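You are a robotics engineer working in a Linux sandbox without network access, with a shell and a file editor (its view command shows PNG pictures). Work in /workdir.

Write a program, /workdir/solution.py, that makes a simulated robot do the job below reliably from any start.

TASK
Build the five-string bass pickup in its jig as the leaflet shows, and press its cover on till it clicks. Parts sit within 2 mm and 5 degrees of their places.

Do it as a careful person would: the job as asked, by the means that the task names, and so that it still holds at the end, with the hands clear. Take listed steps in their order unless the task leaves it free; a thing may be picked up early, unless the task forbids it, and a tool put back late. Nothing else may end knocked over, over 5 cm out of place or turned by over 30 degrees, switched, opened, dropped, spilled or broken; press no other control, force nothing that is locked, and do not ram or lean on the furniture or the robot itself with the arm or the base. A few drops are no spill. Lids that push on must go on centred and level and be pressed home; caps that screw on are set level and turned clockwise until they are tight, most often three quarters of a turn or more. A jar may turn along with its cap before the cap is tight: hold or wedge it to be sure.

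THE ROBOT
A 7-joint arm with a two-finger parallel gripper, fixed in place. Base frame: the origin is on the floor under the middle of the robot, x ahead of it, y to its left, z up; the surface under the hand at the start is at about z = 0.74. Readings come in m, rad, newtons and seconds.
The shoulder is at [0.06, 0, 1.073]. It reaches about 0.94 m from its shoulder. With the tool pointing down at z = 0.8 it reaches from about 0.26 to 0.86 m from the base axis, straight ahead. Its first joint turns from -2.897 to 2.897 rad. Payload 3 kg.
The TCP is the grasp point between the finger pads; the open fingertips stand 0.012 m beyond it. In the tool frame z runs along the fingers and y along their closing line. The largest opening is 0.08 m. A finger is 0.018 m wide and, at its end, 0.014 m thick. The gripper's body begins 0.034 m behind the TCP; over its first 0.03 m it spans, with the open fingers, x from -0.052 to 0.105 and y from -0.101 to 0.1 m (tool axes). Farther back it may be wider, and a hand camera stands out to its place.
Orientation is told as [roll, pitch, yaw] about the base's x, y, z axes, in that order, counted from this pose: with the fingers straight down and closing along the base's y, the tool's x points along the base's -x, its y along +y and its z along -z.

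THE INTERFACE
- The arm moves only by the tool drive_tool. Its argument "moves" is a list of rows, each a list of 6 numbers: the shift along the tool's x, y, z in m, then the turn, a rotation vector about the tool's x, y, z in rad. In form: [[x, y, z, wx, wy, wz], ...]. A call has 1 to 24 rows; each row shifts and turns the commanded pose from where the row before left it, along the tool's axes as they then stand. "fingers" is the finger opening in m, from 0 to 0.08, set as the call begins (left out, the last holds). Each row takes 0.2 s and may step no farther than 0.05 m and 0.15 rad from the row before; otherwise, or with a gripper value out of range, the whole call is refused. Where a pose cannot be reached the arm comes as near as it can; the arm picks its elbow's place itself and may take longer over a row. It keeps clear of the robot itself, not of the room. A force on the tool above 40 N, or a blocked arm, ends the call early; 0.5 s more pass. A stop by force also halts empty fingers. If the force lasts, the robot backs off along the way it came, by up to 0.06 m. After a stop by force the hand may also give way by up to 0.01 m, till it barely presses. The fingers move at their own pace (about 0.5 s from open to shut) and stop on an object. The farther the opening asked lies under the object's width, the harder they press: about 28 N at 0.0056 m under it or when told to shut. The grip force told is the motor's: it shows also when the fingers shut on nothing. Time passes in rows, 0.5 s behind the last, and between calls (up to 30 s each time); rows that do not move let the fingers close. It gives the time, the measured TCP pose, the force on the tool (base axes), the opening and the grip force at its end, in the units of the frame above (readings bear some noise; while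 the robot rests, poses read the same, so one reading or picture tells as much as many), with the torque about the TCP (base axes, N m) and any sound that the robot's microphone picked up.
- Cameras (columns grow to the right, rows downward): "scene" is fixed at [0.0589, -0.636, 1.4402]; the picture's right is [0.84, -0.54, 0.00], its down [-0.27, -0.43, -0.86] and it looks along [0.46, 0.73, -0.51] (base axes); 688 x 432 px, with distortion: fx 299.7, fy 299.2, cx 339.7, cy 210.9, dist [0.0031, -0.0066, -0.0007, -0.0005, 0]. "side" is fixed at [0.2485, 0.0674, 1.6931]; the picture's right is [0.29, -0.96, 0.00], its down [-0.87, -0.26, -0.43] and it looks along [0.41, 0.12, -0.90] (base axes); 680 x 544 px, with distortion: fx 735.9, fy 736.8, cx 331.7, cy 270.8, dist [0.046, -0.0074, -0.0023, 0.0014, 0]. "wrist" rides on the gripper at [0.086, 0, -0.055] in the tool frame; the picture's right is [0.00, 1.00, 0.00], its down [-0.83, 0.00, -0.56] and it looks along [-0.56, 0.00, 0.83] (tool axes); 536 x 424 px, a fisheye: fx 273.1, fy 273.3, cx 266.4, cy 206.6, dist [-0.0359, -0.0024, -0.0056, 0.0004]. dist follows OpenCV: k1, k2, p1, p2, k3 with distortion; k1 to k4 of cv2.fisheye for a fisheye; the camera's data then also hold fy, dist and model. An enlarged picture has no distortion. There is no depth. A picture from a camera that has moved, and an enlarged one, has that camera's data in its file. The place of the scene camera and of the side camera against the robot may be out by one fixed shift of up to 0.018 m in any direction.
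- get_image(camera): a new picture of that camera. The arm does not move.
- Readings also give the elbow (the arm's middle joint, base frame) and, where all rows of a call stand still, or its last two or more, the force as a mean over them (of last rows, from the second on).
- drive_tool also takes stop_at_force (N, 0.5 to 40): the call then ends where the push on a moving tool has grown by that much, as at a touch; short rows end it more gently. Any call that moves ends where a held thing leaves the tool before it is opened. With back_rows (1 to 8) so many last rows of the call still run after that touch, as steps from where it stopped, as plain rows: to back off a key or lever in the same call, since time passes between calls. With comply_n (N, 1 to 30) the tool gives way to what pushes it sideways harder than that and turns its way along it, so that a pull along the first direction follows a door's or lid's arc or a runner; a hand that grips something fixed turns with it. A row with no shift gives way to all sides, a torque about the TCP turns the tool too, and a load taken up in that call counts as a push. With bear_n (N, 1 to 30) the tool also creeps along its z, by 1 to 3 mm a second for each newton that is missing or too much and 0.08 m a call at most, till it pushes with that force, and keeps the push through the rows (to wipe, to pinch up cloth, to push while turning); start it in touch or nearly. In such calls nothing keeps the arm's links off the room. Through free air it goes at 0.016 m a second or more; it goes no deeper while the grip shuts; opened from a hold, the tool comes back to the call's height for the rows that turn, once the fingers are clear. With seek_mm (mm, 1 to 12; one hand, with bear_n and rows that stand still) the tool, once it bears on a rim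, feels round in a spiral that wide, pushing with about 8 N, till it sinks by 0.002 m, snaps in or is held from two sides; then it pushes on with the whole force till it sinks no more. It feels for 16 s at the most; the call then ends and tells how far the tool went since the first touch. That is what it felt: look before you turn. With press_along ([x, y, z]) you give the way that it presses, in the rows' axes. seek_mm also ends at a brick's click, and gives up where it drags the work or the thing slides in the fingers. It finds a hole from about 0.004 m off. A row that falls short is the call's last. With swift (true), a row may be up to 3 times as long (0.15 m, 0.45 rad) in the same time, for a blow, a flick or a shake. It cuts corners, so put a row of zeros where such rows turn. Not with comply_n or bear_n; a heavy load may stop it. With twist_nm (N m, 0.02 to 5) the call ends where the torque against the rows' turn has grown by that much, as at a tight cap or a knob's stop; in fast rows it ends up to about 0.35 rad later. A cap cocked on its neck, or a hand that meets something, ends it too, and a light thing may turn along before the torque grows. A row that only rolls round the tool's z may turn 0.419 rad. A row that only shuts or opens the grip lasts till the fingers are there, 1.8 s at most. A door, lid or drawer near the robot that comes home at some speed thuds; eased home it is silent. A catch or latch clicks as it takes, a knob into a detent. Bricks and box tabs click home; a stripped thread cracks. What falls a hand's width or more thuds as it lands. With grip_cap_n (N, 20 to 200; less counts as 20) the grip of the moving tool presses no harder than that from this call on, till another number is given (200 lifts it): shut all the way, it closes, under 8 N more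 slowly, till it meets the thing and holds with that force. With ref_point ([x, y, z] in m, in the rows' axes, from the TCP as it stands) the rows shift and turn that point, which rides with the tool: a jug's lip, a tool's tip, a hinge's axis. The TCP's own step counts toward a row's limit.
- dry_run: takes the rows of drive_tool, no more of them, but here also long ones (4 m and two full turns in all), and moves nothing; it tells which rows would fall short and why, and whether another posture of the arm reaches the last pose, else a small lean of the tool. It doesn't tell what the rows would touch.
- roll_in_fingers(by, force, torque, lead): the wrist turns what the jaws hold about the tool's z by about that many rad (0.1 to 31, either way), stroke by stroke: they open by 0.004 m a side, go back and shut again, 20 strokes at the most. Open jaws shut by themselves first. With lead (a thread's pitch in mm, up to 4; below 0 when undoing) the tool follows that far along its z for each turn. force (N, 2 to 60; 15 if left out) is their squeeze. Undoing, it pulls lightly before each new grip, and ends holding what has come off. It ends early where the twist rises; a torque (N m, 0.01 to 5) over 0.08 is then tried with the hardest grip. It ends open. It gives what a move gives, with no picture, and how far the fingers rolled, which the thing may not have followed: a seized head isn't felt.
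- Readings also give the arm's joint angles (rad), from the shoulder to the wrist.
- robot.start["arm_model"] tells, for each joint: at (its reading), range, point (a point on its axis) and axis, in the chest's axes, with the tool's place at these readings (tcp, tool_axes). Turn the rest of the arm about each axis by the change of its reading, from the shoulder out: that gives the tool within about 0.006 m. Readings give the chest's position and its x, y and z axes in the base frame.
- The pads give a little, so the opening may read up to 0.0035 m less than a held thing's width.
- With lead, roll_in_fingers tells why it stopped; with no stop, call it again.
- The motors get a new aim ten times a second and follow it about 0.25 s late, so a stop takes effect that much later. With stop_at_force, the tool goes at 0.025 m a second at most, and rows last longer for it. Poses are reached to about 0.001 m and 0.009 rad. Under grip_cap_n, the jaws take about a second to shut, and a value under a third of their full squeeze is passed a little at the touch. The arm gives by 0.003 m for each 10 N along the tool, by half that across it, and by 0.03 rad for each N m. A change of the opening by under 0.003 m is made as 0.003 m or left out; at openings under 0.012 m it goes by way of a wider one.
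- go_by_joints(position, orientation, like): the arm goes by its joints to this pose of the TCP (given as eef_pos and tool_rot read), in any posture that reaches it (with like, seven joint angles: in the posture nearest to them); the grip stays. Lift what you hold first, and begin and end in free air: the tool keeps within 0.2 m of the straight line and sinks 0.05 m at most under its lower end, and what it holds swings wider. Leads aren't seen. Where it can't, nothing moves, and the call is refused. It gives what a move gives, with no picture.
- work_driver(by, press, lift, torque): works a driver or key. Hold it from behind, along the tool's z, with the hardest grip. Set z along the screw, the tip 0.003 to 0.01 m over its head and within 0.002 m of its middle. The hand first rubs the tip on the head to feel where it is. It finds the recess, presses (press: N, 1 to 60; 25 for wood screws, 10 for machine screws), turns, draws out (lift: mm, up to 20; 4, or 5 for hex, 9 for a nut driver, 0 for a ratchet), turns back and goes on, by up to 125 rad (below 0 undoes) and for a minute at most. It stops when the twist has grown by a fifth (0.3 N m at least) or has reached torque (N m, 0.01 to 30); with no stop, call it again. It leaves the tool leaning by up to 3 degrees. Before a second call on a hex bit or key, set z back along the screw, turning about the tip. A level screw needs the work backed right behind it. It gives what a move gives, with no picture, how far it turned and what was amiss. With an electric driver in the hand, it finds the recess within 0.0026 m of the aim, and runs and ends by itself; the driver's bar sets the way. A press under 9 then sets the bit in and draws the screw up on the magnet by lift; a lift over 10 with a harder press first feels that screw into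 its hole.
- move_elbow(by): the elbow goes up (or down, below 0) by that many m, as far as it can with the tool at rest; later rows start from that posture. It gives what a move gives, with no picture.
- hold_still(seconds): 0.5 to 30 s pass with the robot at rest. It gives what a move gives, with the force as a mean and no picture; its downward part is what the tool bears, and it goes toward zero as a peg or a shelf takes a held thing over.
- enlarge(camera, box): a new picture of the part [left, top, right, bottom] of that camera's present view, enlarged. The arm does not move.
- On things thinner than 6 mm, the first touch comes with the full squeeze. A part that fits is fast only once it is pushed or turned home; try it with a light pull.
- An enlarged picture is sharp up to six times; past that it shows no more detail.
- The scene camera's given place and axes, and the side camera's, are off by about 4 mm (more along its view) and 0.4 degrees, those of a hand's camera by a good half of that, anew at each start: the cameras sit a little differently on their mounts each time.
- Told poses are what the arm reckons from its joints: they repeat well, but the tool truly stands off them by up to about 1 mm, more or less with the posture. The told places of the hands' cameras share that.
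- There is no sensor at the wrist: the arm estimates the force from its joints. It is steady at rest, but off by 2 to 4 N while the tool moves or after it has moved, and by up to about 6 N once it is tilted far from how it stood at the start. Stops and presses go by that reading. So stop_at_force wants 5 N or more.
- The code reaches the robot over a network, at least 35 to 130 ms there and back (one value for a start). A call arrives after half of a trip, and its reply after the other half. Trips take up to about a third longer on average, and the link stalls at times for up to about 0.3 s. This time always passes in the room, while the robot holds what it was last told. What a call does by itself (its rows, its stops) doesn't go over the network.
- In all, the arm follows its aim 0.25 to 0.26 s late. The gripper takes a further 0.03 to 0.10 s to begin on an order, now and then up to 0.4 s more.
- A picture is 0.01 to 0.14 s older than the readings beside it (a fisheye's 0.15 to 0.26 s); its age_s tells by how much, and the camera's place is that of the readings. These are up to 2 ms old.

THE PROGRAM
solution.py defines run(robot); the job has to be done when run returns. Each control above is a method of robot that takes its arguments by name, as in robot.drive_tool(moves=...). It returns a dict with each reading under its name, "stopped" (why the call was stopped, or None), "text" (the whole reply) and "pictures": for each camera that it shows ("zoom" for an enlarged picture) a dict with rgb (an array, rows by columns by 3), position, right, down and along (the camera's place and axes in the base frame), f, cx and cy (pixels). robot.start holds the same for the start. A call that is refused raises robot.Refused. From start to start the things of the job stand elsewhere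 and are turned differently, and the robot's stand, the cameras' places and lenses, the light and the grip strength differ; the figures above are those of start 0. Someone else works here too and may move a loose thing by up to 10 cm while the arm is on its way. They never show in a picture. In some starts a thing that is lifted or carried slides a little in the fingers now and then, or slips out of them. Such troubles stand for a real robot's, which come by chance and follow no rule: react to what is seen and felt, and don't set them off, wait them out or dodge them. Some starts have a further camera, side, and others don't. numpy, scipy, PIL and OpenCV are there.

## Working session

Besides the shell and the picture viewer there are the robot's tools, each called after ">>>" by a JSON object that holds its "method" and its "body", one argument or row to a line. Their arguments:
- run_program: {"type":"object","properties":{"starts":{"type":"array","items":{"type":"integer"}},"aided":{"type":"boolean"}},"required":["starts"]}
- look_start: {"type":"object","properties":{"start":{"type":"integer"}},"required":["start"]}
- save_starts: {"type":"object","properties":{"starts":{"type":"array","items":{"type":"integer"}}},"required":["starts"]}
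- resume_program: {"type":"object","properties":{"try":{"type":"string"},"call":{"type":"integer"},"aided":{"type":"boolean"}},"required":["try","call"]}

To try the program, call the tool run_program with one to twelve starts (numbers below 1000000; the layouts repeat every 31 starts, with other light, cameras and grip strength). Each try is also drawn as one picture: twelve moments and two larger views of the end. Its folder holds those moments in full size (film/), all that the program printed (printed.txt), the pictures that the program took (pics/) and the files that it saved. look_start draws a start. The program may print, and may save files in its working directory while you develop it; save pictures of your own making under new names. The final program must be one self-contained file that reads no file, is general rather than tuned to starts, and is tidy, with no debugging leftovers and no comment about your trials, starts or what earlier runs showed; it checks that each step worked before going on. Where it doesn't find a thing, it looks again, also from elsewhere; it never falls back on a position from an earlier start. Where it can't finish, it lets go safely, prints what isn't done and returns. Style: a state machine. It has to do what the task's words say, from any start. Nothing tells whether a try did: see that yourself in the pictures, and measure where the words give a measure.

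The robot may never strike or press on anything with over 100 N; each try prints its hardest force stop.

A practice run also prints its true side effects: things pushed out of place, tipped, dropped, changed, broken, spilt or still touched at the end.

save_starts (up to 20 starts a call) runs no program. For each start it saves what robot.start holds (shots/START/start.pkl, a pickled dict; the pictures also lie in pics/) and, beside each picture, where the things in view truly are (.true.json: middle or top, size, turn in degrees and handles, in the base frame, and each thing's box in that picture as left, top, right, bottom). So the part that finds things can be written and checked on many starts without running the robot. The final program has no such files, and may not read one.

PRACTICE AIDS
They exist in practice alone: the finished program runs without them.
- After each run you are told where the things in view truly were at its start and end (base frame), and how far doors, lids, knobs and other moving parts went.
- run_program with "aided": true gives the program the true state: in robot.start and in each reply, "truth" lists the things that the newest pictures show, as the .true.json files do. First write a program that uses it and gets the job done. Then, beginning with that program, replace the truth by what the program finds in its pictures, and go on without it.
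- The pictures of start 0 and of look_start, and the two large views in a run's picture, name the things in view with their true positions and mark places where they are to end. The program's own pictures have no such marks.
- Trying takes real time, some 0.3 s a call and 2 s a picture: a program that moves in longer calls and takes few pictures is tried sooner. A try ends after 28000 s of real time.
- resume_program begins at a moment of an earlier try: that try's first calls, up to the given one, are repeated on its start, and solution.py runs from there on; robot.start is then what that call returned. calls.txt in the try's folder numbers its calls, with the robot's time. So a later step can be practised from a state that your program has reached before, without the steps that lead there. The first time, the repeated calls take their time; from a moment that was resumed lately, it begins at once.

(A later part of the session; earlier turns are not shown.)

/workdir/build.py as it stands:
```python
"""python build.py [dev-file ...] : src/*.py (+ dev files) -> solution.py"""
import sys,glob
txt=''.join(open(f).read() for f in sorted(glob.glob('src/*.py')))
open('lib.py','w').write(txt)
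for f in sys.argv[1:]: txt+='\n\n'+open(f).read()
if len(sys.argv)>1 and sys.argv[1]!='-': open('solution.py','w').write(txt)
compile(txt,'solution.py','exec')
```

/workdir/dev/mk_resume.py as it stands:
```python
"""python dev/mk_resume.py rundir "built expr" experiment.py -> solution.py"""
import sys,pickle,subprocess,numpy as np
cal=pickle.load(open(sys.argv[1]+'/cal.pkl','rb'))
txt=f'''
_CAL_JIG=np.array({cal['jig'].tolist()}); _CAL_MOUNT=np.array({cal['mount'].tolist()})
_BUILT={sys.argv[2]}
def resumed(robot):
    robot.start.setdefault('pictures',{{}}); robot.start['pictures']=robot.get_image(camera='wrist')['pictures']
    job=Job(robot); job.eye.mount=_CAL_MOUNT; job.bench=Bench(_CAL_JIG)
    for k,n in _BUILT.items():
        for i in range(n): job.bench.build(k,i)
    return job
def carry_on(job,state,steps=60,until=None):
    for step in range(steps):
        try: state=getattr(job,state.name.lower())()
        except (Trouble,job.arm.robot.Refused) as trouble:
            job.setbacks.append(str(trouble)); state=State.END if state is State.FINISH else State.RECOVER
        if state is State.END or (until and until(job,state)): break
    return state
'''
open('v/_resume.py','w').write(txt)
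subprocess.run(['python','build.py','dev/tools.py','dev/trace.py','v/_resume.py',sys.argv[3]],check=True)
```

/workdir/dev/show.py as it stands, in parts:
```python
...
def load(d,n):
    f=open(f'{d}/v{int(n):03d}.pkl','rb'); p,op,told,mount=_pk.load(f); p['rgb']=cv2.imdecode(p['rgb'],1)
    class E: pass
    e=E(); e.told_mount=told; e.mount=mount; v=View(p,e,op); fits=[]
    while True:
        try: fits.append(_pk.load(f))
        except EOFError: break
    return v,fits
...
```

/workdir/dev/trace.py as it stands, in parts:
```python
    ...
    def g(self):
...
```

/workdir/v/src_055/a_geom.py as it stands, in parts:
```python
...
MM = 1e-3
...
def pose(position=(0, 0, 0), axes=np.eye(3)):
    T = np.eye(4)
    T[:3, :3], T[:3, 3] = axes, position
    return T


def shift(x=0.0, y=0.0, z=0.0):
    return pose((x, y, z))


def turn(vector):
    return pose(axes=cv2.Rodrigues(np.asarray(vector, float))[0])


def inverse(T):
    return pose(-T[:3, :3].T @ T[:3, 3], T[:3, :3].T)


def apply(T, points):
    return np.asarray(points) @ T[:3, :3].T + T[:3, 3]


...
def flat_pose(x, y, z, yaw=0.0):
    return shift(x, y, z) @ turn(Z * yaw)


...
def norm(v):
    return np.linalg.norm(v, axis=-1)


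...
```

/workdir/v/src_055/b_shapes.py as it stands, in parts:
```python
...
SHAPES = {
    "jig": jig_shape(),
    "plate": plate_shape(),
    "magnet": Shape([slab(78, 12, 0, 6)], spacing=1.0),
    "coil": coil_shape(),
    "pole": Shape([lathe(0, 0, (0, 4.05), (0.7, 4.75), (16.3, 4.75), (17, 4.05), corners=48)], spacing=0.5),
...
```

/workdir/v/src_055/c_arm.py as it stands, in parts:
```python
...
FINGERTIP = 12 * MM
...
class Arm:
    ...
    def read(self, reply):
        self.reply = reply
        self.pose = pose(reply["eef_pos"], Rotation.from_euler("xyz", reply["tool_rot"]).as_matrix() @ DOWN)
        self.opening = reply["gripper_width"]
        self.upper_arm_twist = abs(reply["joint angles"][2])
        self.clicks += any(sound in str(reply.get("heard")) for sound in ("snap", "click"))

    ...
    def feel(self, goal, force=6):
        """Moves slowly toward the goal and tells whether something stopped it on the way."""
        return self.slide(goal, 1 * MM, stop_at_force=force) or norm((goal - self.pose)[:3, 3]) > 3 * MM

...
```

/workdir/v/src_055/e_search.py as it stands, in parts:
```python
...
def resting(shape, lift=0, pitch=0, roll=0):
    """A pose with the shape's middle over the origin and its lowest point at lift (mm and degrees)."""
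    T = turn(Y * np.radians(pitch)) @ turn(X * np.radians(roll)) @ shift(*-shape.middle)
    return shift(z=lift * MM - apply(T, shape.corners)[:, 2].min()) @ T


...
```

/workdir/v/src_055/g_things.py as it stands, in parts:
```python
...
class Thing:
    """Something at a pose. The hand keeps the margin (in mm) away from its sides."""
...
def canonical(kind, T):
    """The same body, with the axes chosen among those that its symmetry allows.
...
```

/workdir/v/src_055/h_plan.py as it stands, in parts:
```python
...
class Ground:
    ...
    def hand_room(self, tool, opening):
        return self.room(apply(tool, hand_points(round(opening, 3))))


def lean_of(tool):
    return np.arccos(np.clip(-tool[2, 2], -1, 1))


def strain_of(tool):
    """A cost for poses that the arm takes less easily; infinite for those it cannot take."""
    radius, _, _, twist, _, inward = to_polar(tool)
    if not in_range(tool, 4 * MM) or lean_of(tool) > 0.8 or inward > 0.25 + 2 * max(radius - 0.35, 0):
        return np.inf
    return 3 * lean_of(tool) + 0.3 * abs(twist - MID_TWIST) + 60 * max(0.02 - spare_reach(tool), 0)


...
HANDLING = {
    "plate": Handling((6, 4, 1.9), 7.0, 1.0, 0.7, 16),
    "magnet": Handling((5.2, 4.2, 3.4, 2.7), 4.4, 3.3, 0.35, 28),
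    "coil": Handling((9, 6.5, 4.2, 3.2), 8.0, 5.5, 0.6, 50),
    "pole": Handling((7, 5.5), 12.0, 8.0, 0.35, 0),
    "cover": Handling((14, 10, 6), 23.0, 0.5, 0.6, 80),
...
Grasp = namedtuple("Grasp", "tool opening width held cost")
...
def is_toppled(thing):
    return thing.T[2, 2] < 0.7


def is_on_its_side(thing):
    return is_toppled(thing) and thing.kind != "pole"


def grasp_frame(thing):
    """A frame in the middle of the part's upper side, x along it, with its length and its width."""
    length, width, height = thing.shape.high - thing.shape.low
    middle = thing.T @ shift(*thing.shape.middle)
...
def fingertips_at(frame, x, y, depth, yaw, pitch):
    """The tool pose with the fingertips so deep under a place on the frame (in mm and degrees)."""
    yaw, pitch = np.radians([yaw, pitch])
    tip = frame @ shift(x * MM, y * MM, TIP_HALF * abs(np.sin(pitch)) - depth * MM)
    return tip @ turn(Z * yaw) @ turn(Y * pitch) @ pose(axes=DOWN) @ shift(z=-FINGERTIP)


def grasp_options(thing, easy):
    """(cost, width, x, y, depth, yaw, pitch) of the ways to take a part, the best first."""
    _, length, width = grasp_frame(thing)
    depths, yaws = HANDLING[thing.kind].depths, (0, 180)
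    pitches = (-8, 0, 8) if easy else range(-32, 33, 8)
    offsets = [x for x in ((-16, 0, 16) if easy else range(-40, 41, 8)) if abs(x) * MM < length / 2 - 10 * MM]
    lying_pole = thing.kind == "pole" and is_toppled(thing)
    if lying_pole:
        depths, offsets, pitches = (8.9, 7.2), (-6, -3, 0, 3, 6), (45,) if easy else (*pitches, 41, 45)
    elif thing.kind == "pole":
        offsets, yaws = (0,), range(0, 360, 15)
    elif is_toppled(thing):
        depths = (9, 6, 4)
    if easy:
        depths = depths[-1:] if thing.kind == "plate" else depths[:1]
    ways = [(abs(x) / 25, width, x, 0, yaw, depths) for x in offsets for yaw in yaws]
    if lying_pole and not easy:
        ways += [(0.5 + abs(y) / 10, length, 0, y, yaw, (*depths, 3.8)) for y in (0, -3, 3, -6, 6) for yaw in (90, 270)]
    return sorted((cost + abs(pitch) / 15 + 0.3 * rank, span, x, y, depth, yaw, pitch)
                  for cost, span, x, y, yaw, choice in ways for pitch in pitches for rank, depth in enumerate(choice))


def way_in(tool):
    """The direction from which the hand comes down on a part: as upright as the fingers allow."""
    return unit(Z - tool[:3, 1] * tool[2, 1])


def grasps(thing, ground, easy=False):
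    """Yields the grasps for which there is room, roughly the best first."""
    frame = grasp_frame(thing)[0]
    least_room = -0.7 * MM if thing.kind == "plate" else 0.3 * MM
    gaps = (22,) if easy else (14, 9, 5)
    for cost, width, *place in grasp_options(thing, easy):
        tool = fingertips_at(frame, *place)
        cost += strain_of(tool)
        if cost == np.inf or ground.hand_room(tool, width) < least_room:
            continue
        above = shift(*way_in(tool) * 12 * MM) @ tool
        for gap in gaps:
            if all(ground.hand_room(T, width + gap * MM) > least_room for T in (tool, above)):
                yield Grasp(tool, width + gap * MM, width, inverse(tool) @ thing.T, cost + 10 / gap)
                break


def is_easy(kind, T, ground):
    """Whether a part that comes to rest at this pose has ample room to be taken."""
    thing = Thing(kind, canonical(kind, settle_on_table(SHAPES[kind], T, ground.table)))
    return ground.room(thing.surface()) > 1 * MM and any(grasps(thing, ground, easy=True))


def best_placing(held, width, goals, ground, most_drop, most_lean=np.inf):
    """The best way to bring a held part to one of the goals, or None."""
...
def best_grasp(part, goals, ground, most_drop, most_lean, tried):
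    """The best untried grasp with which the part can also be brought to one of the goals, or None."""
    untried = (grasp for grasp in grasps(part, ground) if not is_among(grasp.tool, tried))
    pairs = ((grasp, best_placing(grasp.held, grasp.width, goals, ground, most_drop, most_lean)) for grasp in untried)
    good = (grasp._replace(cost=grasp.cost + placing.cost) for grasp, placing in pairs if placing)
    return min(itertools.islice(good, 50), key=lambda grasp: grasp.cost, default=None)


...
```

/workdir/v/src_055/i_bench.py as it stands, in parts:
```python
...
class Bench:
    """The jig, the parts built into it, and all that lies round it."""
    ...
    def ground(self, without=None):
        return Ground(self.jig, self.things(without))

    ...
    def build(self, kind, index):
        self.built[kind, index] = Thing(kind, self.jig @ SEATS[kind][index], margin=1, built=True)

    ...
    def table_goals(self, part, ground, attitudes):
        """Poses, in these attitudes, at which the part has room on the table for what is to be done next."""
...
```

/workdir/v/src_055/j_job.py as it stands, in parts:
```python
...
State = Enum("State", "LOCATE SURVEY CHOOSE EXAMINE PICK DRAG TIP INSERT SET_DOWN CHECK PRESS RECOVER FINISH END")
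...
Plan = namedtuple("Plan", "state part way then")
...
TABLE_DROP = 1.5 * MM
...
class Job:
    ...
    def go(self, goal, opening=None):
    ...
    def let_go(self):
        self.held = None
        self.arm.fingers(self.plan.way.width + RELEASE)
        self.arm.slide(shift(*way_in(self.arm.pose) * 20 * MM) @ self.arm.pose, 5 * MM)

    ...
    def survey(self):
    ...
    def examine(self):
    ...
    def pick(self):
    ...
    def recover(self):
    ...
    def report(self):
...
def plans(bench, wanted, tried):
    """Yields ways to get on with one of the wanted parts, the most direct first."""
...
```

```bash
cd /workdir && python - <<'E'
p='src/h_plan.py'; s=open(p).read()
old=s[s.index('def grasp_options'):s.index('def way_in')]
new='''def grasp_options(thing, easy):
    """(cost, width, x, y, depth, yaw, pitch) of the ways to take a part, the best first."""
    _, length, width = grasp_frame(thing)
    depths, yaws = HANDLING[thing.kind].depths, (0, 180)
    pitches = (-8, 0, 8) if easy else range(-32, 33, 8)
    offsets = [x for x in ((-16, 0, 16) if easy else range(-40, 41, 8)) if abs(x) * MM < length / 2 - 10 * MM]
    if is_lying_pole(thing):
        depths, offsets, pitches = (8.9, 7.2), (-6, -3, 0, 3, 6), (45,) if easy else (*pitches, 41, 45)
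    elif thing.kind == "pole":
        offsets, yaws = (0,), range(0, 360, 15)
    elif is_toppled(thing):
        depths = (9, 6, 4)
    if easy:
        depths = depths[-1:] if thing.kind == "plate" else depths[:1]
    ways = [(abs(x) / 25, width, x, 0, yaw, depths) for x in offsets for yaw in yaws]
    if is_lying_pole(thing) and not easy:
        ways += [(0.5 + abs(y) / 10, length, 0, y, yaw, (*depths, 3.8)) for y in (0, -3, 3, -6, 6) for yaw in (90, 270)]
    elif thing.kind == "pole" and not easy:
        ways += [(1, width, *apply(turn(Z * np.radians(yaw)), X * x)[:2], yaw, depths) for x in (-3, 3) for yaw in yaws]
    return sorted((cost + abs(pitch) / 15 + 0.3 * rank, span, x, y, depth, yaw, pitch)
                  for cost, span, x, y, yaw, choice in ways for pitch in pitches for rank, depth in enumerate(choice))


'''
s=s.replace(old,new)
s=s.replace('''def is_on_its_side(thing):
    return is_toppled(thing) and thing.kind != "pole"
''','''def is_on_its_side(thing):
    return is_toppled(thing) and thing.kind != "pole"


def is_lying_pole(thing):
    return is_toppled(thing) and thing.kind == "pole"
''')
old=s[s.index('def grasps(thing'):s.index('def is_easy')]
new='''def risk_of(thing, tool, ground):
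    """A cost for the ways in which the grasp of a pole may go wrong.

    A lying one is squeezed out if its middle is beyond the fingertips; round a standing one they need play."""
    if is_lying_pole(thing):
        return np.inf if apply(inverse(tool), thing.middle)[2] > FINGERTIP + 1.1 * MM else 0
    if thing.kind == "pole":
        return 2 * any(ground.hand_room(tool @ shift(x * MM), 12 * MM) < 0 for x in (-2.5, 2.5))
    return 0


def grasps(thing, ground, easy=False):
    """Yields the grasps for which there is room, roughly the best first."""
    frame = grasp_frame(thing)[0]
    least_room = -0.7 * MM if thing.kind == "plate" else 0.3 * MM
    gaps = (22,) if easy else (14, 9, 5)
    for cost, width, *place in grasp_options(thing, easy):
        tool = fingertips_at(frame, *place)
        cost += strain_of(tool) + risk_of(thing, tool, ground)
        if cost == np.inf or ground.hand_room(tool, width) < least_room:
            continue
        above = shift(*way_in(tool) * 12 * MM) @ tool
        for gap in gaps:
            if all(ground.hand_room(T, width + gap * MM) > least_room for T in (tool, above)):
                yield Grasp(tool, width + gap * MM, width, inverse(tool) @ thing.T, cost + 10 / gap)
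                break


'''
s=s.replace(old,new)
open(p,'w').write(s)
E
awk 'length>120' src/*.py; python build.py; cat > dev/t_339.py <<'E'
exec(open('dev/t_rep.py').read().split("if __name__=='__main__':\n    d=sys.argv[1]; e,jig")[0])
import pickle,time
jig=pickle.load(open('runs/056_start339/cal.pkl','rb'))['jig']
def bench(n):
    b=Bench(jig)
    for kind,k in dict(plate=1,magnet=2,coil=2,pole=n).items():
        for i in range(k): b.build(kind,i)
    return b
def show(b,t):
    t.close_views=[1]; b.loose=[t]; t0=time.time(); p=next(plans(b,[t],[]),None)
    if p is None: print('NONE'); return
    print(p.state.name,p.then.name,'mid in tool',apply(p.way.held,SHAPES['pole'].middle)*1e3,'lean',round(np.degrees(lean_of(p.way.tool))),'x',p.way.tool[:3,0],round(p.way.cost,2),f'{time.time()-t0:.1f}s')
for gap in (0.5,2,3.5,4.5,6,8,12):
  for side in (-1,1):
    t=Thing('pole',jig@shift(0.04,side*(47.3+4.75+gap)*MM),on_table=True); print('gap',gap,side,end=' '); show(bench(7),t)
for pos in ((0.075,-0.18),(0.2,-0.1),(0.0,0.13),(-0.3,0.1),(0.04,-0.07)):
  for yaw in (0,30,60,90,120,150):
    t=Thing('pole',canonical('pole',jig@flat_pose(*pos,0,np.radians(yaw))@resting(SHAPES['pole'],pitch=90)),on_table=True); print(pos,yaw,end=' '); show(bench(9),t)
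E
python dev/t_339.py
```

```text
gap 0.5 -1 PICK INSERT mid in tool [ 1.32  0.   16.61] lean 16 x [-0.   -0.96 -0.28] 4.06 0.7s
gap 0.5 1 PICK INSERT mid in tool [-1.32  0.   16.61] lean 16 x [-0.   -0.96  0.28] 4.35 0.5s
gap 2 -1 PICK INSERT mid in tool [-2.43  0.   16.28] lean 8 x [-0.   -0.99 -0.14] 3.69 0.7s
gap 2 1 PICK INSERT mid in tool [ 2.43  0.   16.28] lean 8 x [-0.   -0.99  0.14] 4.2 0.5s
gap 3.5 -1 PICK INSERT mid in tool [-3.  0. 15.] lean 0 x [-0. -1.  0.] 2.32 0.8s
gap 3.5 1 PICK INSERT mid in tool [ 2.64 -0.   14.8 ] lean 8 x [-0.   -0.99  0.14] 4.05 0.6s
gap 4.5 -1 PICK INSERT mid in tool [-3.  0. 15.] lean 0 x [-0. -1.  0.] 2.32 0.9s
gap 4.5 1 PICK INSERT mid in tool [ 3. -0. 15.] lean 0 x [-0. -1.  0.] 2.83 0.7s
gap 6 -1 PICK INSERT mid in tool [-3.   0.  13.5] lean 0 x [-0. -1.  0.] 2.17 0.6s
gap 6 1 PICK INSERT mid in tool [ 3.   0.  13.5] lean 0 x [-0. -1.  0.] 2.68 0.6s
gap 8 -1 PICK INSERT mid in tool [ 0.   0.  13.5] lean 0 x [-0. -1.  0.] 1.37 0.5s
gap 8 1 PICK INSERT mid in tool [ 0.   0.  13.5] lean 0 x [-0. -1.  0.] 1.38 0.5s
gap 12 -1 PICK INSERT mid in tool [ 0.   0.  13.5] lean 0 x [-0. -1.  0.] 1.37 0.4s
gap 12 1 PICK INSERT mid in tool [ 0.   0.  13.5] lean 0 x [-0. -1.  0.] 1.38 0.4s
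(0.075, -0.18) 0 PICK SET_DOWN mid in tool [-0.32  0.   12.32] lean 45 x [ 0.71 -0.    0.71] 7.88 4.3s
(0.075, -0.18) 30 PICK SET_DOWN mid in tool [-0.32 -0.   12.32] lean 45 x [0.61 0.35 0.71] 8.04 4.5s
(0.075, -0.18) 60 PICK SET_DOWN mid in tool [-0.32  0.   12.32] lean 45 x [0.35 0.61 0.71] 8.2 5.9s
(0.075, -0.18) 90 PICK SET_DOWN mid in tool [0.   0.   7.85] lean 0 x [-0. -1.  0.] 1.03 4.8s
(0.075, -0.18) 120 PICK SET_DOWN mid in tool [-0.32 -0.   12.32] lean 45 x [ 0.35 -0.61  0.71] 7.57 4.8s
(0.075, -0.18) 150 PICK SET_DOWN mid in tool [-0.32  0.   12.32] lean 45 x [ 0.61 -0.35  0.71] 7.73 5.8s
(0.2, -0.1) 0 PICK SET_DOWN mid in tool [-0.32 -0.   12.32] lean 45 x [ 0.71 -0.    0.71] 7.98 4.7s
(0.2, -0.1) 30 PICK SET_DOWN mid in tool [-0.32  0.   12.32] lean 45 x [-0.61 -0.35  0.71] 8.01 4.5s
(0.2, -0.1) 60 PICK SET_DOWN mid in tool [-0.32 -0.   12.32] lean 45 x [0.35 0.61 0.71] 8.29 5.9s
(0.2, -0.1) 90 PICK SET_DOWN mid in tool [-0.32  0.   12.32] lean 45 x [-0.   -0.71  0.71] 7.75 4.7s
(0.2, -0.1) 120 PICK SET_DOWN mid in tool [-0.32  0.   12.32] lean 45 x [ 0.35 -0.61  0.71] 7.66 4.7s
(0.2, -0.1) 150 PICK SET_DOWN mid in tool [-0.32  0.   12.32] lean 45 x [ 0.61 -0.35  0.71] 7.82 5.9s
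(0.0, 0.13) 0 PICK SET_DOWN mid in tool [-0.    0.    7.85] lean 0 x [ 1. -0.  0.] 1.39 3.8s
(0.0, 0.13) 30 PICK SET_DOWN mid in tool [-0.   -0.    7.85] lean 0 x [ 0.5  -0.87  0.  ] 1.51 1.9s
(0.0, 0.13) 60 PICK SET_DOWN mid in tool [-3.    0.    7.85] lean 0 x [-0.5  -0.87  0.  ] 1.44 2.2s
(0.0, 0.13) 90 PICK SET_DOWN mid in tool [-0.32 -0.   12.32] lean 45 x [0.   0.71 0.71] 8.3 3.4s
(0.0, 0.13) 120 PICK SET_DOWN mid in tool [-3.    0.    7.85] lean 0 x [ 0.5  -0.87  0.  ] 1.14 2.0s
(0.0, 0.13) 150 PICK SET_DOWN mid in tool [0.   0.   7.85] lean 0 x [ 0.87 -0.5   0.  ] 1.23 2.4s
(-0.3, 0.1) 0 PICK SET_DOWN mid in tool [ 0.   -0.    7.85] lean 0 x [ 1. -0.  0.] 1.09 2.9s
(-0.3, 0.1) 30 PICK SET_DOWN mid in tool [-0.32 -0.   12.32] lean 45 x [0.61 0.35 0.71] 7.84 3.8s
(-0.3, 0.1) 60 PICK SET_DOWN mid in tool [-0.32 -0.   12.32] lean 45 x [0.35 0.61 0.71] 8.0 2.5s
(-0.3, 0.1) 90 PICK SET_DOWN mid in tool [-0.32 -0.   12.32] lean 45 x [0.   0.71 0.71] 8.16 2.6s
(-0.3, 0.1) 120 PICK SET_DOWN mid in tool [-0.32 -0.   12.32] lean 45 x [-0.35  0.61  0.71] 8.32 3.8s
(-0.3, 0.1) 150 PICK SET_DOWN mid in tool [-0.    0.    7.85] lean 0 x [ 0.87 -0.5   0.  ] 0.95 2.8s
(0.04, -0.07) 0 PICK SET_DOWN mid in tool [-0.    0.    7.85] lean 0 x [-0. -1.  0.] 1.41 2.5s
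(0.04, -0.07) 30 PICK SET_DOWN mid in tool [-3.    0.    7.85] lean 0 x [ 0.5  -0.87  0.  ] 1.55 1.2s
(0.04, -0.07) 60 PICK SET_DOWN mid in tool [-0.32 -0.   12.32] lean 45 x [0.35 0.61 0.71] 8.15 1.5s
(0.04, -0.07) 90 PICK SET_DOWN mid in tool [-0.32 -0.   12.32] lean 45 x [0.   0.71 0.71] 8.31 1.9s
(0.04, -0.07) 120 PICK SET_DOWN mid in tool [0.   0.   7.85] lean 0 x [ 0.5  -0.87  0.  ] 0.76 1.2s
(0.04, -0.07) 150 PICK SET_DOWN mid in tool [-3.    0.    9.55] lean 0 x [-0.5  -0.87  0.  ] 2.17 1.9s
```

```bash
cd /workdir && cat > v/exp.py <<'E'
MOST_SETBACKS=14
def run(robot):
    job=resumed(robot); arm=job.arm; bench=job.bench
    job.survey()
    poles=sorted([t for t in bench.loose if t.kind=='pole'],key=lambda t:-norm(t.middle-bench.jig[:3,3]))[:6]
    for k,pole in enumerate(poles):
        try:
            job.plan=Plan(State.EXAMINE,pole,None,None); job.examine(); pole=bench.loose[-1]
            ground=bench.ground(without=pole)
            goals=bench.table_goals(pole,ground,[resting(pole.shape,pitch=s*36) for s in (1,-1)])
            goals=[g@turn(Z*a) for g in goals[k%3::3] for a in np.radians((0,90,180,270))]
            grasp=best_grasp(pole,goals,ground,TABLE_DROP,np.inf,[])
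            job.plan=Plan(State.PICK,pole,grasp,State.SET_DOWN); job.pick()
            pl=best_placing(job.held,grasp.width,goals,ground,TABLE_DROP)
            job.go(shift(z=25*MM)@pl.tool); arm.feel(shift(z=-8*MM)@pl.tool); T=arm.pose@job.held; job.let_go()
            bench.loose.append(Thing('pole',T,margin=12)); print('laid',T[:2,3])
        except Exception as e:
            print('lay failed',repr(e)); job.recover()
    s=carry_on(job,State.SURVEY,steps=160)
    print(s); job.report()
E
python dev/mk_resume.py runs/056_start339 "dict(plate=1,magnet=2,coil=2)" v/exp.py
```

```text
(no output)
```

>>> {"method": "resume_program", "body": {
  "try": "runs/056_start339",
  "call": 223
}}

```text
start 339: the program ran to its end; ended at 1490 s after 638 calls; force stops 0; side effects: none; picture: runs/061_start339/film.png
truly, at the start (base frame, m): brass baseplate middle [0.255, 0.555, 0.756], turned -90.0 degrees; bar magnet middle [-0.144, 0.595, 0.752], turned 118.0 degrees; pickup coil middle [0.112, 0.773, 0.746], turned 102.0 degrees; bar magnet middle [0.164, 0.521, 0.743], turned 108.0 degrees; pickup coil middle [-0.186, 0.74, 0.746], turned -119.0 degrees; steel pole middle [0.109, 0.519, 0.748], turned 156.0 degrees; steel pole middle [0.159, 0.724, 0.748], turned 66.0 degrees; steel pole middle [0.212, 0.783, 0.748], turned -15.0 degrees; steel pole middle [0.181, 0.591, 0.748], turned 67.0 degrees; steel pole middle [0.19, 0.737, 0.748], turned -73.0 degrees; steel pole middle [0.023, 0.669, 0.748], turned -107.0 degrees; steel pole middle [-0.028, 0.569, 0.748], turned 163.0 degrees; steel pole middle [0.294, 0.701, 0.748], turned 164.0 degrees; steel pole middle [0.22, 0.712, 0.748], turned -137.0 degrees; steel pole middle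 [0.11, 0.558, 0.748], turned -136.0 degrees; pickup cover middle [0.48, 0.682, 0.75], turned 71.0 degrees
truly, at the end (base frame, m): brass baseplate middle [0.141, 0.648, 0.77], turned 0.0 degrees; bar magnet middle [0.141, 0.637, 0.767], turned 180.0 degrees; pickup coil middle [0.141, 0.66, 0.776], turned 180.0 degrees; bar magnet middle [0.141, 0.66, 0.767], turned 180.0 degrees; pickup coil middle [0.141, 0.637, 0.776], turned 180.0 degrees; steel pole middle [0.123, 0.637, 0.778], turned 138.0 degrees; steel pole middle [0.123, 0.66, 0.778], turned 90.0 degrees; steel pole middle [0.176, 0.636, 0.778], turned -71.0 degrees; steel pole middle [0.106, 0.66, 0.778], turned 113.0 degrees; steel pole middle [0.158, 0.66, 0.778], turned -44.0 degrees; steel pole middle [0.158, 0.636, 0.778], turned -100.0 degrees; steel pole middle [0.176, 0.66, 0.778], turned -165.0 degrees; steel pole middle [0.141, 0.637, 0.778], turned -172.0 degrees; steel pole middle [0.106, 0.637, 0.778], turned 173.0 degrees; steel pole middle [0.141, 0.66, 0.778], turned -122.0 degrees; pickup cover middle [0.141, 0.648, 0.774], turned 180.0 degrees
lay failed Trouble('stopped in row 3: the held thing left the tool; the commanded pose is now the measured one')
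laid [0.29 0.45]
laid [0.44 0.46]
laid [0.1  0.42]
laid [-0.03  0.41]
laid [0.19 0.48]
T[set_down c328] stopped in row 3: the held thing left the tool; the commanded pose is 
set_down(pole) elbow set_down(pole) elbow set_down(pole) elbow set_down(pole) elbow set_down(pole) press(cover) calls 638 clock 1490 clicks 1
State.END
The pickup is built and its cover has clicked home.
```

```bash
cd /workdir && grep -v "fit \|centred\|let go\|seen pole" runs/061_start339/log.txt | awk '/== survey/{n++} n>=3' | cut -c1-130 | grep -v "== choose\|EXAMINE\|== examine\|== insert\|tray\|holder\|leaflet\|cover" | sed -n '1,150p'
```

```text
== survey call330 t936 pole
    pole [212.02 448.26 744.84] 0.72 True toppled
    pole [ 93.16 427.09 744.84] 0.72 True toppled
    pole [436.03 477.24 744.84] 0.72 True toppled
    pole [289.03 462.29 744.84] 0.69 True toppled
    pole [-42.82 411.86 743.39] 0.63 False toppled
    PICK State.SET_DOWN pole [211.9  448.87 744.84] 4.3s
    held [ 5.69  0.   18.33] rot [  0. -45. 180.] open 24
== pick call374 t1009 pole
      feel 6 True left [ 0.39 -0.7  -4.46] F [-1.   1.2  3. ]
      fingers 0.0 -> 7.6 z 754.6 grip 31.1
== set_down call382 t1027 pole
      feel 6 True left [ 0.55 -0.26 -8.76] F [-0.7 -0.7  0.9]
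      fingers 13.5 -> 14.0 z 760.8 grip 0.1
    PICK State.INSERT pole [199.9  407.99 748.59] 0.3s
    held [ 0.  0. 22.] rot [  0.   0. 120.] open 24
      EXTRA {'out of reach, approached as far as the arm can': 'row 1'} [-1.7, 0.4, -0.6] [203.  403.3 820.1]
      elbow [-0.05  0.54  0.98  2.76 -0.3  -0.1  -0.96] [ 0.36  0.32  0.88  2.6   1.4   0.14 -2.29] [-0.05 -0.57 -0.54] [-0.03  0.
    PICK State.INSERT pole [200.14 407.43 748.59] 0.3s
    held [ 0.  0. 22.] rot [  0.   0. 120.] open 24
== pick call394 t1051 pole
      feel 6 False left [-0.59 -0.08  0.21] F [-1.  -0.4 -0.2]
      fingers 0.0 -> 8.0 z 762.1 grip 31.6
      feel 6 True left [ 0.4  -1.1  -2.35] F [-0.9  1.8  0.8]
      fingers 13.5 -> 13.2 z 795.2 grip 0.1
    PICK State.SET_DOWN pole [ 93.01 427.41 744.84] 5.2s
    held [-6.33  0.    6.31] rot [-180.  -45. -180.] open 24
== pick call418 t1089 pole
      feel 6 True left [ 0.16  0.2  -4.78] F [0.  0.5 1.6]
      fingers 0.0 -> 7.8 z 755.0 grip 30.9
== set_down call426 t1109 pole
      feel 6 True left [-0.5   0.22 -8.52] F [-1.6  0.9  1.1]
      fingers 13.5 -> 14.0 z 760.4 grip 0.1
    PICK State.INSERT pole [ 96.04 437.61 748.59] 0.3s
    held [ 0.  0. 22.] rot [  0.   0. 135.] open 24
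    PICK State.INSERT pole [ 96.55 436.46 748.59] 0.3s
    held [ 0. -0. 22.] rot [  0.   0. 135.] open 24
== pick call437 t1131 pole
      EXTRA {'out of reach, approached as far as the arm can': 'row 1'} [-2.3, 1.3, 0.7] [ 96.2 439.3 857.2]
      elbow [ 0.3   0.44  1.13  2.42 -0.45  0.82  0.52] [ 1.    0.2   0.46  2.44 -0.02  0.74  0.2 ] [0.1  0.06 0.13] [-0.01 -0.12 
      feel 6 False left [ 0.88  0.72 -0.65] F [-1.   0.2  1.8]
      fingers 0.0 -> 7.8 z 763.1 grip 30.8
      feel 6 True left [ 0.6  -0.1  -4.14] F [-1.5  0.5  3.1]
      fingers 13.5 -> 13.8 z 798.6 grip 0.1
    PICK State.SET_DOWN pole [288.86 462.59 744.84] 6.1s
    held [-6.33  0.    6.31] rot [180. -45. 180.] open 24
== pick call462 t1170 pole
      feel 6 True left [ 0.   -0.11 -4.71] F [-2.5  1.   2.1]
      fingers 0.0 -> 8.2 z 754.7 grip 30.6
== set_down call469 t1189 pole
      feel 6 True left [ 0.78 -0.24 -8.38] F [-1.  -0.9  1.4]
      fingers 13.5 -> 13.2 z 760.3 grip 0.0
    PICK State.INSERT pole [289.66 452.87 748.59] 0.3s
    held [-0.  0. 22.] rot [  0.   0. 105.] open 24
      EXTRA {'out of reach, approached as far as the arm can': 'row 1'} [-0.2, -1.0, -0.4] [293.2 447.7 820.6]
      elbow [-0.03  0.62  0.93  2.5  -0.12  0.11 -1.21] [ 0.48  0.4   0.59  2.42  0.96  0.27 -2.01] [-0.37 -0.15 -0.14] [-0.   -0.
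    PICK State.INSERT pole [290.97 451.55 748.59] 0.3s
    held [ 0.  0. 22.] rot [  0.   0. 105.] open 24
== pick call480 t1212 pole
      feel 6 False left [ 0.09 -0.21  0.66] F [-0.5  0.4  1.8]
      fingers 0.0 -> 8.2 z 762.6 grip 30.3
      feel 6 True left [-0.8  -1.   -5.53] F [-1.4 -0.1  0.7]
      fingers 13.5 -> 13.2 z 800.1 grip 0.1
    PICK State.SET_DOWN pole [-42.82 411.64 744.84] 4.0s
    held [ 5.69 -0.   18.33] rot [  0. -45. 180.] open 24
== pick call510 t1258 pole
      feel 6 True left [ 0.72 -0.42 -4.77] F [-1.3  0.6  1.2]
      fingers 0.0 -> 7.8 z 755.1 grip 30.5
== set_down call517 t1275 pole
      feel 6 True left [-0.53  0.43 -8.93] F [-1.  -0.3  0.9]
      fingers 13.5 -> 14.0 z 760.9 grip 0.0
    PICK State.INSERT pole [ 21.06 407.37 748.59] 0.3s
    held [ 0.  0. 22.] rot [  0.   0. 135.] open 24
      EXTRA {'out of reach, approached as far as the arm can': 'row 1'} [-0.3, 0.5, 0.5] [ 26.4 403.9 820.5]
      elbow [ 0.29  0.51  1.19  2.81  0.35 -0.04 -1.58] [ 0.98  0.21  0.67  2.66  1.42  0.28 -2.37] [ 0.41 -0.39 -0.22] [ 0.14 -0.
    PICK State.INSERT pole [ 22.18 406.82 748.59] 0.3s
    held [-0.  0. 22.] rot [  0.   0. 135.] open 24
== pick call528 t1298 pole
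      feel 6 False left [-0.68 -0.01  0.5 ] F [-1.9  1.5  1.3]
      fingers 0.0 -> 8.4 z 761.6 grip 30.9
      feel 6 True left [ 0.1 -0.9 -5.3] F [-1.2 -0.2  1.6]
      fingers 13.5 -> 13.6 z 799.6 grip 0.1
    PICK State.SET_DOWN pole [436.18 478.07 744.84] 4.2s
    held [ 3.57 -0.   16.2 ] rot [ -0. -45. 180.] open 24
== pick call553 t1336 pole
      feel 6 True left [-0.37 -0.41 -4.55] F [-2.3  1.1  3.3]
      fingers 0.0 -> 8.4 z 754.7 grip 31.3
== set_down call560 t1352 pole
      feel 6 True left [ 0.06  0.97 -8.67] F [-1.6 -0.1  0.5]
      fingers 13.5 -> 13.4 z 757.9 grip 0.0
    PICK State.INSERT pole [440.56 466.58 748.59] 0.3s
    held [-0.  0. 22.] rot [ 0.  0. 90.] open 24
    PICK State.INSERT pole [440.71 465.33 748.59] 0.3s
    held [ 0.  0. 22.] rot [ 0.  0. 90.] open 24
== pick call571 t1374 pole
      feel 6 False left [-0.37 -0.63  1.03] F [-1.9  0.4  1.1]
      fingers 0.0 -> 8.2 z 762.4 grip 30.8
      feel 6 True left [ 0.7  -0.1  -1.86] F [-1.2  0.9  0.7]
      fingers 13.5 -> 13.2 z 799.6 grip 0.1
== check call591 t1405 pole
    held [-24.  -0.  19.] rot [0. 0. 0.] open 65
    held [-24.  -0.  19.] rot [0. 0. 0.] open 65
      feel 6 False left [0.01 0.18 0.19] F [-1.   1.5  0.3]
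      fingers 0.0 -> 50.2 z 758.6 grip 31.5
      feel 6 True left [ 0.2   0.   -4.01] F [-1.   0.1  2. ]
      fingers 55.0 -> 55.2 z 783.7 grip 0.0
      feel 6 True left [-0.53  0.04 -5.21] F [-0.4 -0.1  0.5]
      EXTRA {'heard': 'snap'} [0.5, -1.4, 4.0] [140.9 647.3 796.6]
      feel 28 True left [ -0.23   0.44 -20.11] F [ 0.5 -1.4  4. ]
```

```bash
cd /workdir && python build.py && cp lib.py solution.py && rm -rf v/src_062 && cp -r src v/src_062 && awk 'length>120' solution.py && md5sum solution.py
```

```text
c0f1257f3d770605f5b1dcb3f88ecc62  solution.py
```

>>> {"method": "run_program", "body": {
  "starts": [370,311,312,314,315,316]
}}

```text
start 370: the program ran to its end; ended at 886 s after 493 calls; force stops 0; side effects: none; picture: runs/062_start370/film.png
truly, at the start (base frame, m): brass baseplate middle [0.255, 0.555, 0.756], turned -90.0 degrees; bar magnet middle [-0.144, 0.595, 0.752], turned 118.0 degrees; pickup coil middle [0.112, 0.773, 0.746], turned 102.0 degrees; bar magnet middle [0.164, 0.521, 0.743], turned 108.0 degrees; pickup coil middle [-0.186, 0.74, 0.746], turned -119.0 degrees; steel pole middle [0.109, 0.519, 0.748], turned 156.0 degrees; steel pole middle [0.158, 0.724, 0.748], turned 66.0 degrees; steel pole middle [0.212, 0.783, 0.748], turned -15.0 degrees; steel pole middle [0.181, 0.591, 0.748], turned 67.0 degrees; steel pole middle [0.19, 0.737, 0.748], turned -73.0 degrees; steel pole middle [0.022, 0.669, 0.748], turned -107.0 degrees; steel pole middle [-0.029, 0.569, 0.748], turned 163.0 degrees; steel pole middle [0.293, 0.701, 0.748], turned 164.0 degrees; steel pole middle [0.22, 0.712, 0.748], turned -137.0 degrees; steel pole middle [0.11, 0.558, 0.748], turned -135.0 degrees; pickup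 cover middle [0.479, 0.683, 0.75], turned 71.0 degrees
truly, at the end (base frame, m): brass baseplate middle [0.14, 0.648, 0.77], turned 0.0 degrees; bar magnet middle [0.14, 0.637, 0.767], turned 180.0 degrees; pickup coil middle [0.141, 0.66, 0.776], turned 180.0 degrees; bar magnet middle [0.141, 0.66, 0.767], turned -180.0 degrees; pickup coil middle [0.141, 0.637, 0.776], turned 180.0 degrees; steel pole middle [0.123, 0.637, 0.778], turned 155.0 degrees; steel pole middle [0.123, 0.66, 0.778], turned 97.0 degrees; steel pole middle [0.141, 0.637, 0.778], turned 0.0 degrees; steel pole middle [0.106, 0.66, 0.778], turned 112.0 degrees; steel pole middle [0.158, 0.66, 0.778], turned -41.0 degrees; steel pole middle [0.106, 0.637, 0.778], turned -106.0 degrees; steel pole middle [0.175, 0.637, 0.778], turned 148.0 degrees; steel pole middle [0.158, 0.637, 0.778], turned 179.0 degrees; steel pole middle [0.176, 0.66, 0.778], turned -79.0 degrees; steel pole middle [0.141, 0.66, 0.778], turned -124.0 degrees; pickup cover middle [0.14, 0.648, 0.774], turned -180.0 degrees
The pickup is built and its cover has clicked home.

start 311: the program ran to its end; ended at 1255 s after 692 calls; force stops 0; side effects: none; picture: runs/062_start311/film.png
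truly, at the start (base frame, m): brass baseplate middle [0.424, 0.335, 0.748], turned 128.0 degrees; bar magnet middle [0.47, 0.244, 0.743], turned 52.0 degrees; pickup coil middle [0.432, 0.494, 0.749], turned -135.0 degrees; bar magnet middle [0.658, 0.509, 0.743], turned -32.0 degrees; pickup coil middle [0.564, 0.631, 0.746], turned -41.0 degrees; steel pole middle [0.669, 0.356, 0.748], turned 26.0 degrees; steel pole middle [0.726, 0.407, 0.748], turned -33.0 degrees; steel pole middle [0.829, 0.244, 0.748], turned -70.0 degrees; steel pole middle [0.757, -0.012, 0.748], turned -2.0 degrees; steel pole middle [0.674, 0.439, 0.748], turned 135.0 degrees; steel pole middle [0.801, 0.028, 0.748], turned -166.0 degrees; steel pole middle [0.651, 0.404, 0.748], turned 12.0 degrees; steel pole middle [0.588, 0.464, 0.748], turned -162.0 degrees; steel pole middle [0.686, 0.32, 0.748], turned -163.0 degrees; steel pole middle [0.816, 0.088, 0.748], turned 92.0 degrees; pickup cover middle [0.796, 0.336, 0.75], turned -59.0 degrees
truly, at the end (base frame, m): brass baseplate middle [0.593, 0.324, 0.77], turned 135.0 degrees; bar magnet middle [0.601, 0.332, 0.767], turned 135.0 degrees; pickup coil middle [0.601, 0.332, 0.776], turned -45.0 degrees; bar magnet middle [0.585, 0.316, 0.767], turned -45.0 degrees; pickup coil middle [0.585, 0.316, 0.776], turned -45.0 degrees; steel pole middle [0.577, 0.357, 0.778], turned 24.0 degrees; steel pole middle [0.56, 0.341, 0.778], turned -34.0 degrees; steel pole middle [0.572, 0.328, 0.778], turned -10.0 degrees; steel pole middle [0.609, 0.291, 0.778], turned 38.0 degrees; steel pole middle [0.626, 0.308, 0.778], turned 165.0 degrees; steel pole middle [0.597, 0.303, 0.778], turned -121.0 degrees; steel pole middle [0.601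, 0.332, 0.778], turned 41.0 degrees; steel pole middle [0.614, 0.32, 0.778], turned -149.0 degrees; steel pole middle [0.589, 0.345, 0.778], turned -104.0 degrees; steel pole middle [0.585, 0.316, 0.778], turned 137.0 degrees; pickup cover middle [0.593, 0.324, 0.774], turned -45.0 degrees
The pickup is built and its cover has clicked home.

start 312: the program ran to its end; ended at 979 s after 554 calls; force stops 1, the hardest at 40 N; side effects: none; picture: runs/062_start312/film.png
truly, at the start (base frame, m): brass baseplate middle [0.366, 0.522, 0.762], turned -174.0 degrees; bar magnet middle [0.082, 0.759, 0.743], turned -70.0 degrees; pickup coil middle [0.218, 0.695, 0.75], turned -135.0 degrees; bar magnet middle [0.221, 0.56, 0.743], turned 134.0 degrees; pickup coil middle [0.316, 0.829, 0.761], turned 135.0 degrees; steel pole middle [0.429, 0.656, 0.748], turned 115.0 degrees; steel pole middle [0.492, 0.589, 0.748], turned 54.0 degrees; steel pole middle [0.193, 0.542, 0.748], turned 129.0 degrees; steel pole middle [0.542, 0.369, 0.748], turned -9.0 degrees; steel pole middle [0.516, 0.527, 0.748], turned 111.0 degrees; steel pole middle [0.397, 0.702, 0.748], turned -11.0 degrees; steel pole middle [0.259, 0.691, 0.748], turned -54.0 degrees; steel pole middle [0.572, 0.55, 0.748], turned 176.0 degrees; steel pole middle [0.551, 0.491, 0.748], turned 4.0 degrees; steel pole middle [0.335, 0.43, 0.748], turned -166.0 degrees; pickup cover middle [0.274, 0.367, 0.75], turned -98.0 degrees
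truly, at the end (base frame, m): brass baseplate middle [0.31, 0.607, 0.77], turned 135.0 degrees; bar magnet middle [0.302, 0.599, 0.767], turned -45.0 degrees; pickup coil middle [0.318, 0.615, 0.776], turned -45.0 degrees; bar magnet middle [0.318, 0.615, 0.767], turned 135.0 degrees; pickup coil middle [0.302, 0.599, 0.776], turned 135.0 degrees; steel pole middle [0.306, 0.628, 0.778], turned 130.0 degrees; steel pole middle [0.277, 0.624, 0.778], turned 34.0 degrees; steel pole middle [0.33, 0.603, 0.778], turned 114.0 degrees; steel pole middle [0.327, 0.574, 0.778], turned 21.0 degrees; steel pole middle [0.289, 0.611, 0.778], turned 141.0 degrees; steel pole middle [0.318, 0.615, 0.778], turned -1.0 degrees; steel pole middle [0.293, 0.64, 0.778], turned -54.0 degrees; steel pole middle [0.314, 0.586, 0.778], turned 174.0 degrees; steel pole middle [0.302, 0.599, 0.778], turned 7.0 degrees; steel pole middle [0.343, 0.59, 0.778], turned -168.0 degrees; pickup cover middle [0.31, 0.607, 0.774], turned -45.0 degrees
The pickup is built and its cover has clicked home.

start 314: the program ran to its end; ended at 1365 s after 728 calls; force stops 0; side effects: none; picture: runs/062_start314/film.png
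truly, at the start (base frame, m): brass baseplate middle [0.365, 0.426, 0.758], turned 22.0 degrees; bar magnet middle [0.718, 0.455, 0.743], turned -156.0 degrees; pickup coil middle [0.587, 0.44, 0.746], turned -165.0 degrees; bar magnet middle [0.779, 0.405, 0.743], turned -44.0 degrees; pickup coil middle [0.489, 0.61, 0.746], turned 27.0 degrees; steel pole middle [0.683, 0.033, 0.748], turned -35.0 degrees; steel pole middle [0.451, 0.249, 0.748], turned 65.0 degrees; steel pole middle [0.481, 0.308, 0.748], turned -118.0 degrees; steel pole middle [0.509, 0.281, 0.748], turned 119.0 degrees; steel pole middle [0.715, 0.392, 0.748], turned -90.0 degrees; steel pole middle [0.54, 0.264, 0.748], turned -180.0 degrees; steel pole middle [0.551, 0.219, 0.748], turned 74.0 degrees; steel pole middle [0.579, 0.13, 0.748], turned 23.0 degrees; steel pole middle [0.623, 0.143, 0.748], turned 152.0 degrees; steel pole middle [0.583, 0.206, 0.748], turned 39.0 degrees; pickup cover middle [0.781, 0.263, 0.75], turned 133.0 degrees
truly, at the end (base frame, m): brass baseplate middle [0.593, 0.324, 0.77], turned 135.0 degrees; bar magnet middle [0.601, 0.332, 0.767], turned -44.0 degrees; pickup coil middle [0.601, 0.332, 0.776], turned -45.0 degrees; bar magnet middle [0.585, 0.316, 0.767], turned -45.0 degrees; pickup coil middle [0.585, 0.316, 0.776], turned 135.0 degrees; steel pole middle [0.61, 0.291, 0.778], turned 11.0 degrees; steel pole middle [0.56, 0.341, 0.778], turned 64.0 degrees; steel pole middle [0.614, 0.32, 0.778], turned -87.0 degrees; steel pole middle [0.589, 0.345, 0.778], turned 149.0 degrees; steel pole middle [0.585, 0.316, 0.778], turned -89.0 degrees; steel pole middle [0.577, 0.357, 0.778], turned 179.0 degrees; steel pole middle [0.602,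 0.332, 0.778], turned 105.0 degrees; steel pole middle [0.597, 0.304, 0.778], turned 55.0 degrees; steel pole middle [0.572, 0.328, 0.778], turned 169.0 degrees; steel pole middle [0.626, 0.307, 0.778], turned 100.0 degrees; pickup cover middle [0.593, 0.324, 0.774], turned 135.0 degrees
The pickup is built and its cover has clicked home.

start 315: the program ran to its end; ended at 995 s after 539 calls; force stops 0; side effects: none; picture: runs/062_start315/film.png
truly, at the start (base frame, m): brass baseplate middle [0.467, 0.254, 0.748], turned 75.0 degrees; bar magnet middle [0.416, 0.367, 0.755], turned 78.0 degrees; pickup coil middle [0.53, 0.526, 0.755], turned -1.0 degrees; bar magnet middle [0.313, 0.342, 0.743], turned 90.0 degrees; pickup coil middle [0.756, 0.332, 0.746], turned 73.0 degrees; steel pole middle [0.862, 0.032, 0.748], turned 111.0 degrees; steel pole middle [0.639, 0.367, 0.748], turned -44.0 degrees; steel pole middle [0.723, -0.059, 0.748], turned 159.0 degrees; steel pole middle [0.667, 0.126, 0.748], turned -10.0 degrees; steel pole middle [0.626, 0.116, 0.748], turned -29.0 degrees; steel pole middle [0.578, 0.036, 0.748], turned -177.0 degrees; steel pole middle [0.679, 0.355, 0.748], turned 54.0 degrees; steel pole middle [0.579, 0.192, 0.748], turned 124.0 degrees; steel pole middle [0.736, 0.253, 0.748], turned -39.0 degrees; steel pole middle [0.75, 0.217, 0.748], turned -152.0 degrees; pickup cover middle [0.854, 0.198, 0.75], turned -21.0 degrees
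truly, at the end (base frame, m): brass baseplate middle [0.628, 0.289, 0.77], turned 135.0 degrees; bar magnet middle [0.637, 0.297, 0.767], turned 135.0 degrees; pickup coil middle [0.62, 0.281, 0.776], turned -45.0 degrees; bar magnet middle [0.62, 0.281, 0.767], turned 135.0 degrees; pickup coil middle [0.636, 0.297, 0.776], turned 135.0 degrees; steel pole middle [0.632, 0.268, 0.778], turned 169.0 degrees; steel pole middle [0.611, 0.322, 0.778], turned -10.0 degrees; steel pole middle [0.644, 0.256, 0.778], turned -150.0 degrees; steel pole middle [0.595, 0.305, 0.778], turned 5.0 degrees; steel pole middle [0.607, 0.293, 0.778], turned 2.0 degrees; steel pole middle [0.619, 0.281, 0.778], turned -147.0 degrees; steel pole middle [0.624, 0.309, 0.778], turned 99.0 degrees; steel pole middle [0.636, 0.297, 0.778], turned 166.0 degrees; steel pole middle [0.649, 0.285, 0.778], turned -53.0 degrees; steel pole middle [0.661, 0.272, 0.778], turned -93.0 degrees; pickup cover middle [0.628, 0.289, 0.774], turned 135.0 degrees
The pickup is built and its cover has clicked home.

start 316: the program ran to its end; ended at 1021 s after 604 calls; force stops 0; side effects: none; picture: runs/062_start316/film.png
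truly, at the start (base frame, m): brass baseplate middle [0.639, 0.479, 0.758], turned 106.0 degrees; bar magnet middle [0.569, 0.24, 0.743], turned -60.0 degrees; pickup coil middle [0.707, 0.241, 0.746], turned 90.0 degrees; bar magnet middle [0.581, 0.324, 0.743], turned -8.0 degrees; pickup coil middle [0.758, 0.262, 0.746], turned 93.0 degrees; steel pole middle [0.534, 0.147, 0.748], turned 31.0 degrees; steel pole middle [0.441, 0.122, 0.748], turned -142.0 degrees; steel pole middle [0.457, 0.061, 0.748], turned -35.0 degrees; steel pole middle [0.508, 0.184, 0.748], turned -129.0 degrees; steel pole middle [0.481, -0.002, 0.748], turned 83.0 degrees; steel pole middle [0.712, 0.079, 0.748], turned 158.0 degrees; steel pole middle [0.825, 0.232, 0.748], turned -156.0 degrees; steel pole middle [0.411, 0.123, 0.748], turned -137.0 degrees; steel pole middle [0.801, 0.183, 0.748], turned -60.0 degrees; steel pole middle [0.721, 0.114, 0.748], turned -83.0 degrees; pickup cover middle [0.846, -0.039, 0.75], turned 29.0 degrees
truly, at the end (base frame, m): brass baseplate middle [0.648, 0.21, 0.77], turned 90.0 degrees; bar magnet middle [0.66, 0.21, 0.767], turned -90.0 degrees; pickup coil middle [0.637, 0.21, 0.776], turned 90.0 degrees; bar magnet middle [0.637, 0.211, 0.767], turned 90.0 degrees; pickup coil middle [0.66, 0.21, 0.776], turned 90.0 degrees; steel pole middle [0.66, 0.228, 0.778], turned 31.0 degrees; steel pole middle [0.637, 0.228, 0.778], turned -142.0 degrees; steel pole middle [0.637, 0.21, 0.778], turned -35.0 degrees; steel pole middle [0.66, 0.21, 0.778], turned -130.0 degrees; steel pole middle [0.637, 0.175, 0.778], turned 82.0 degrees; steel pole middle [0.66, 0.193, 0.778], turned -171.0 degrees; steel pole middle [0.637, 0.245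, 0.778], turned -141.0 degrees; steel pole middle [0.637, 0.193, 0.778], turned -151.0 degrees; steel pole middle [0.66, 0.175, 0.778], turned -30.0 degrees; steel pole middle [0.66, 0.246, 0.778], turned -83.0 degrees; pickup cover middle [0.648, 0.21, 0.774], turned 90.0 degrees
The pickup is built and its cover has clicked home.
```

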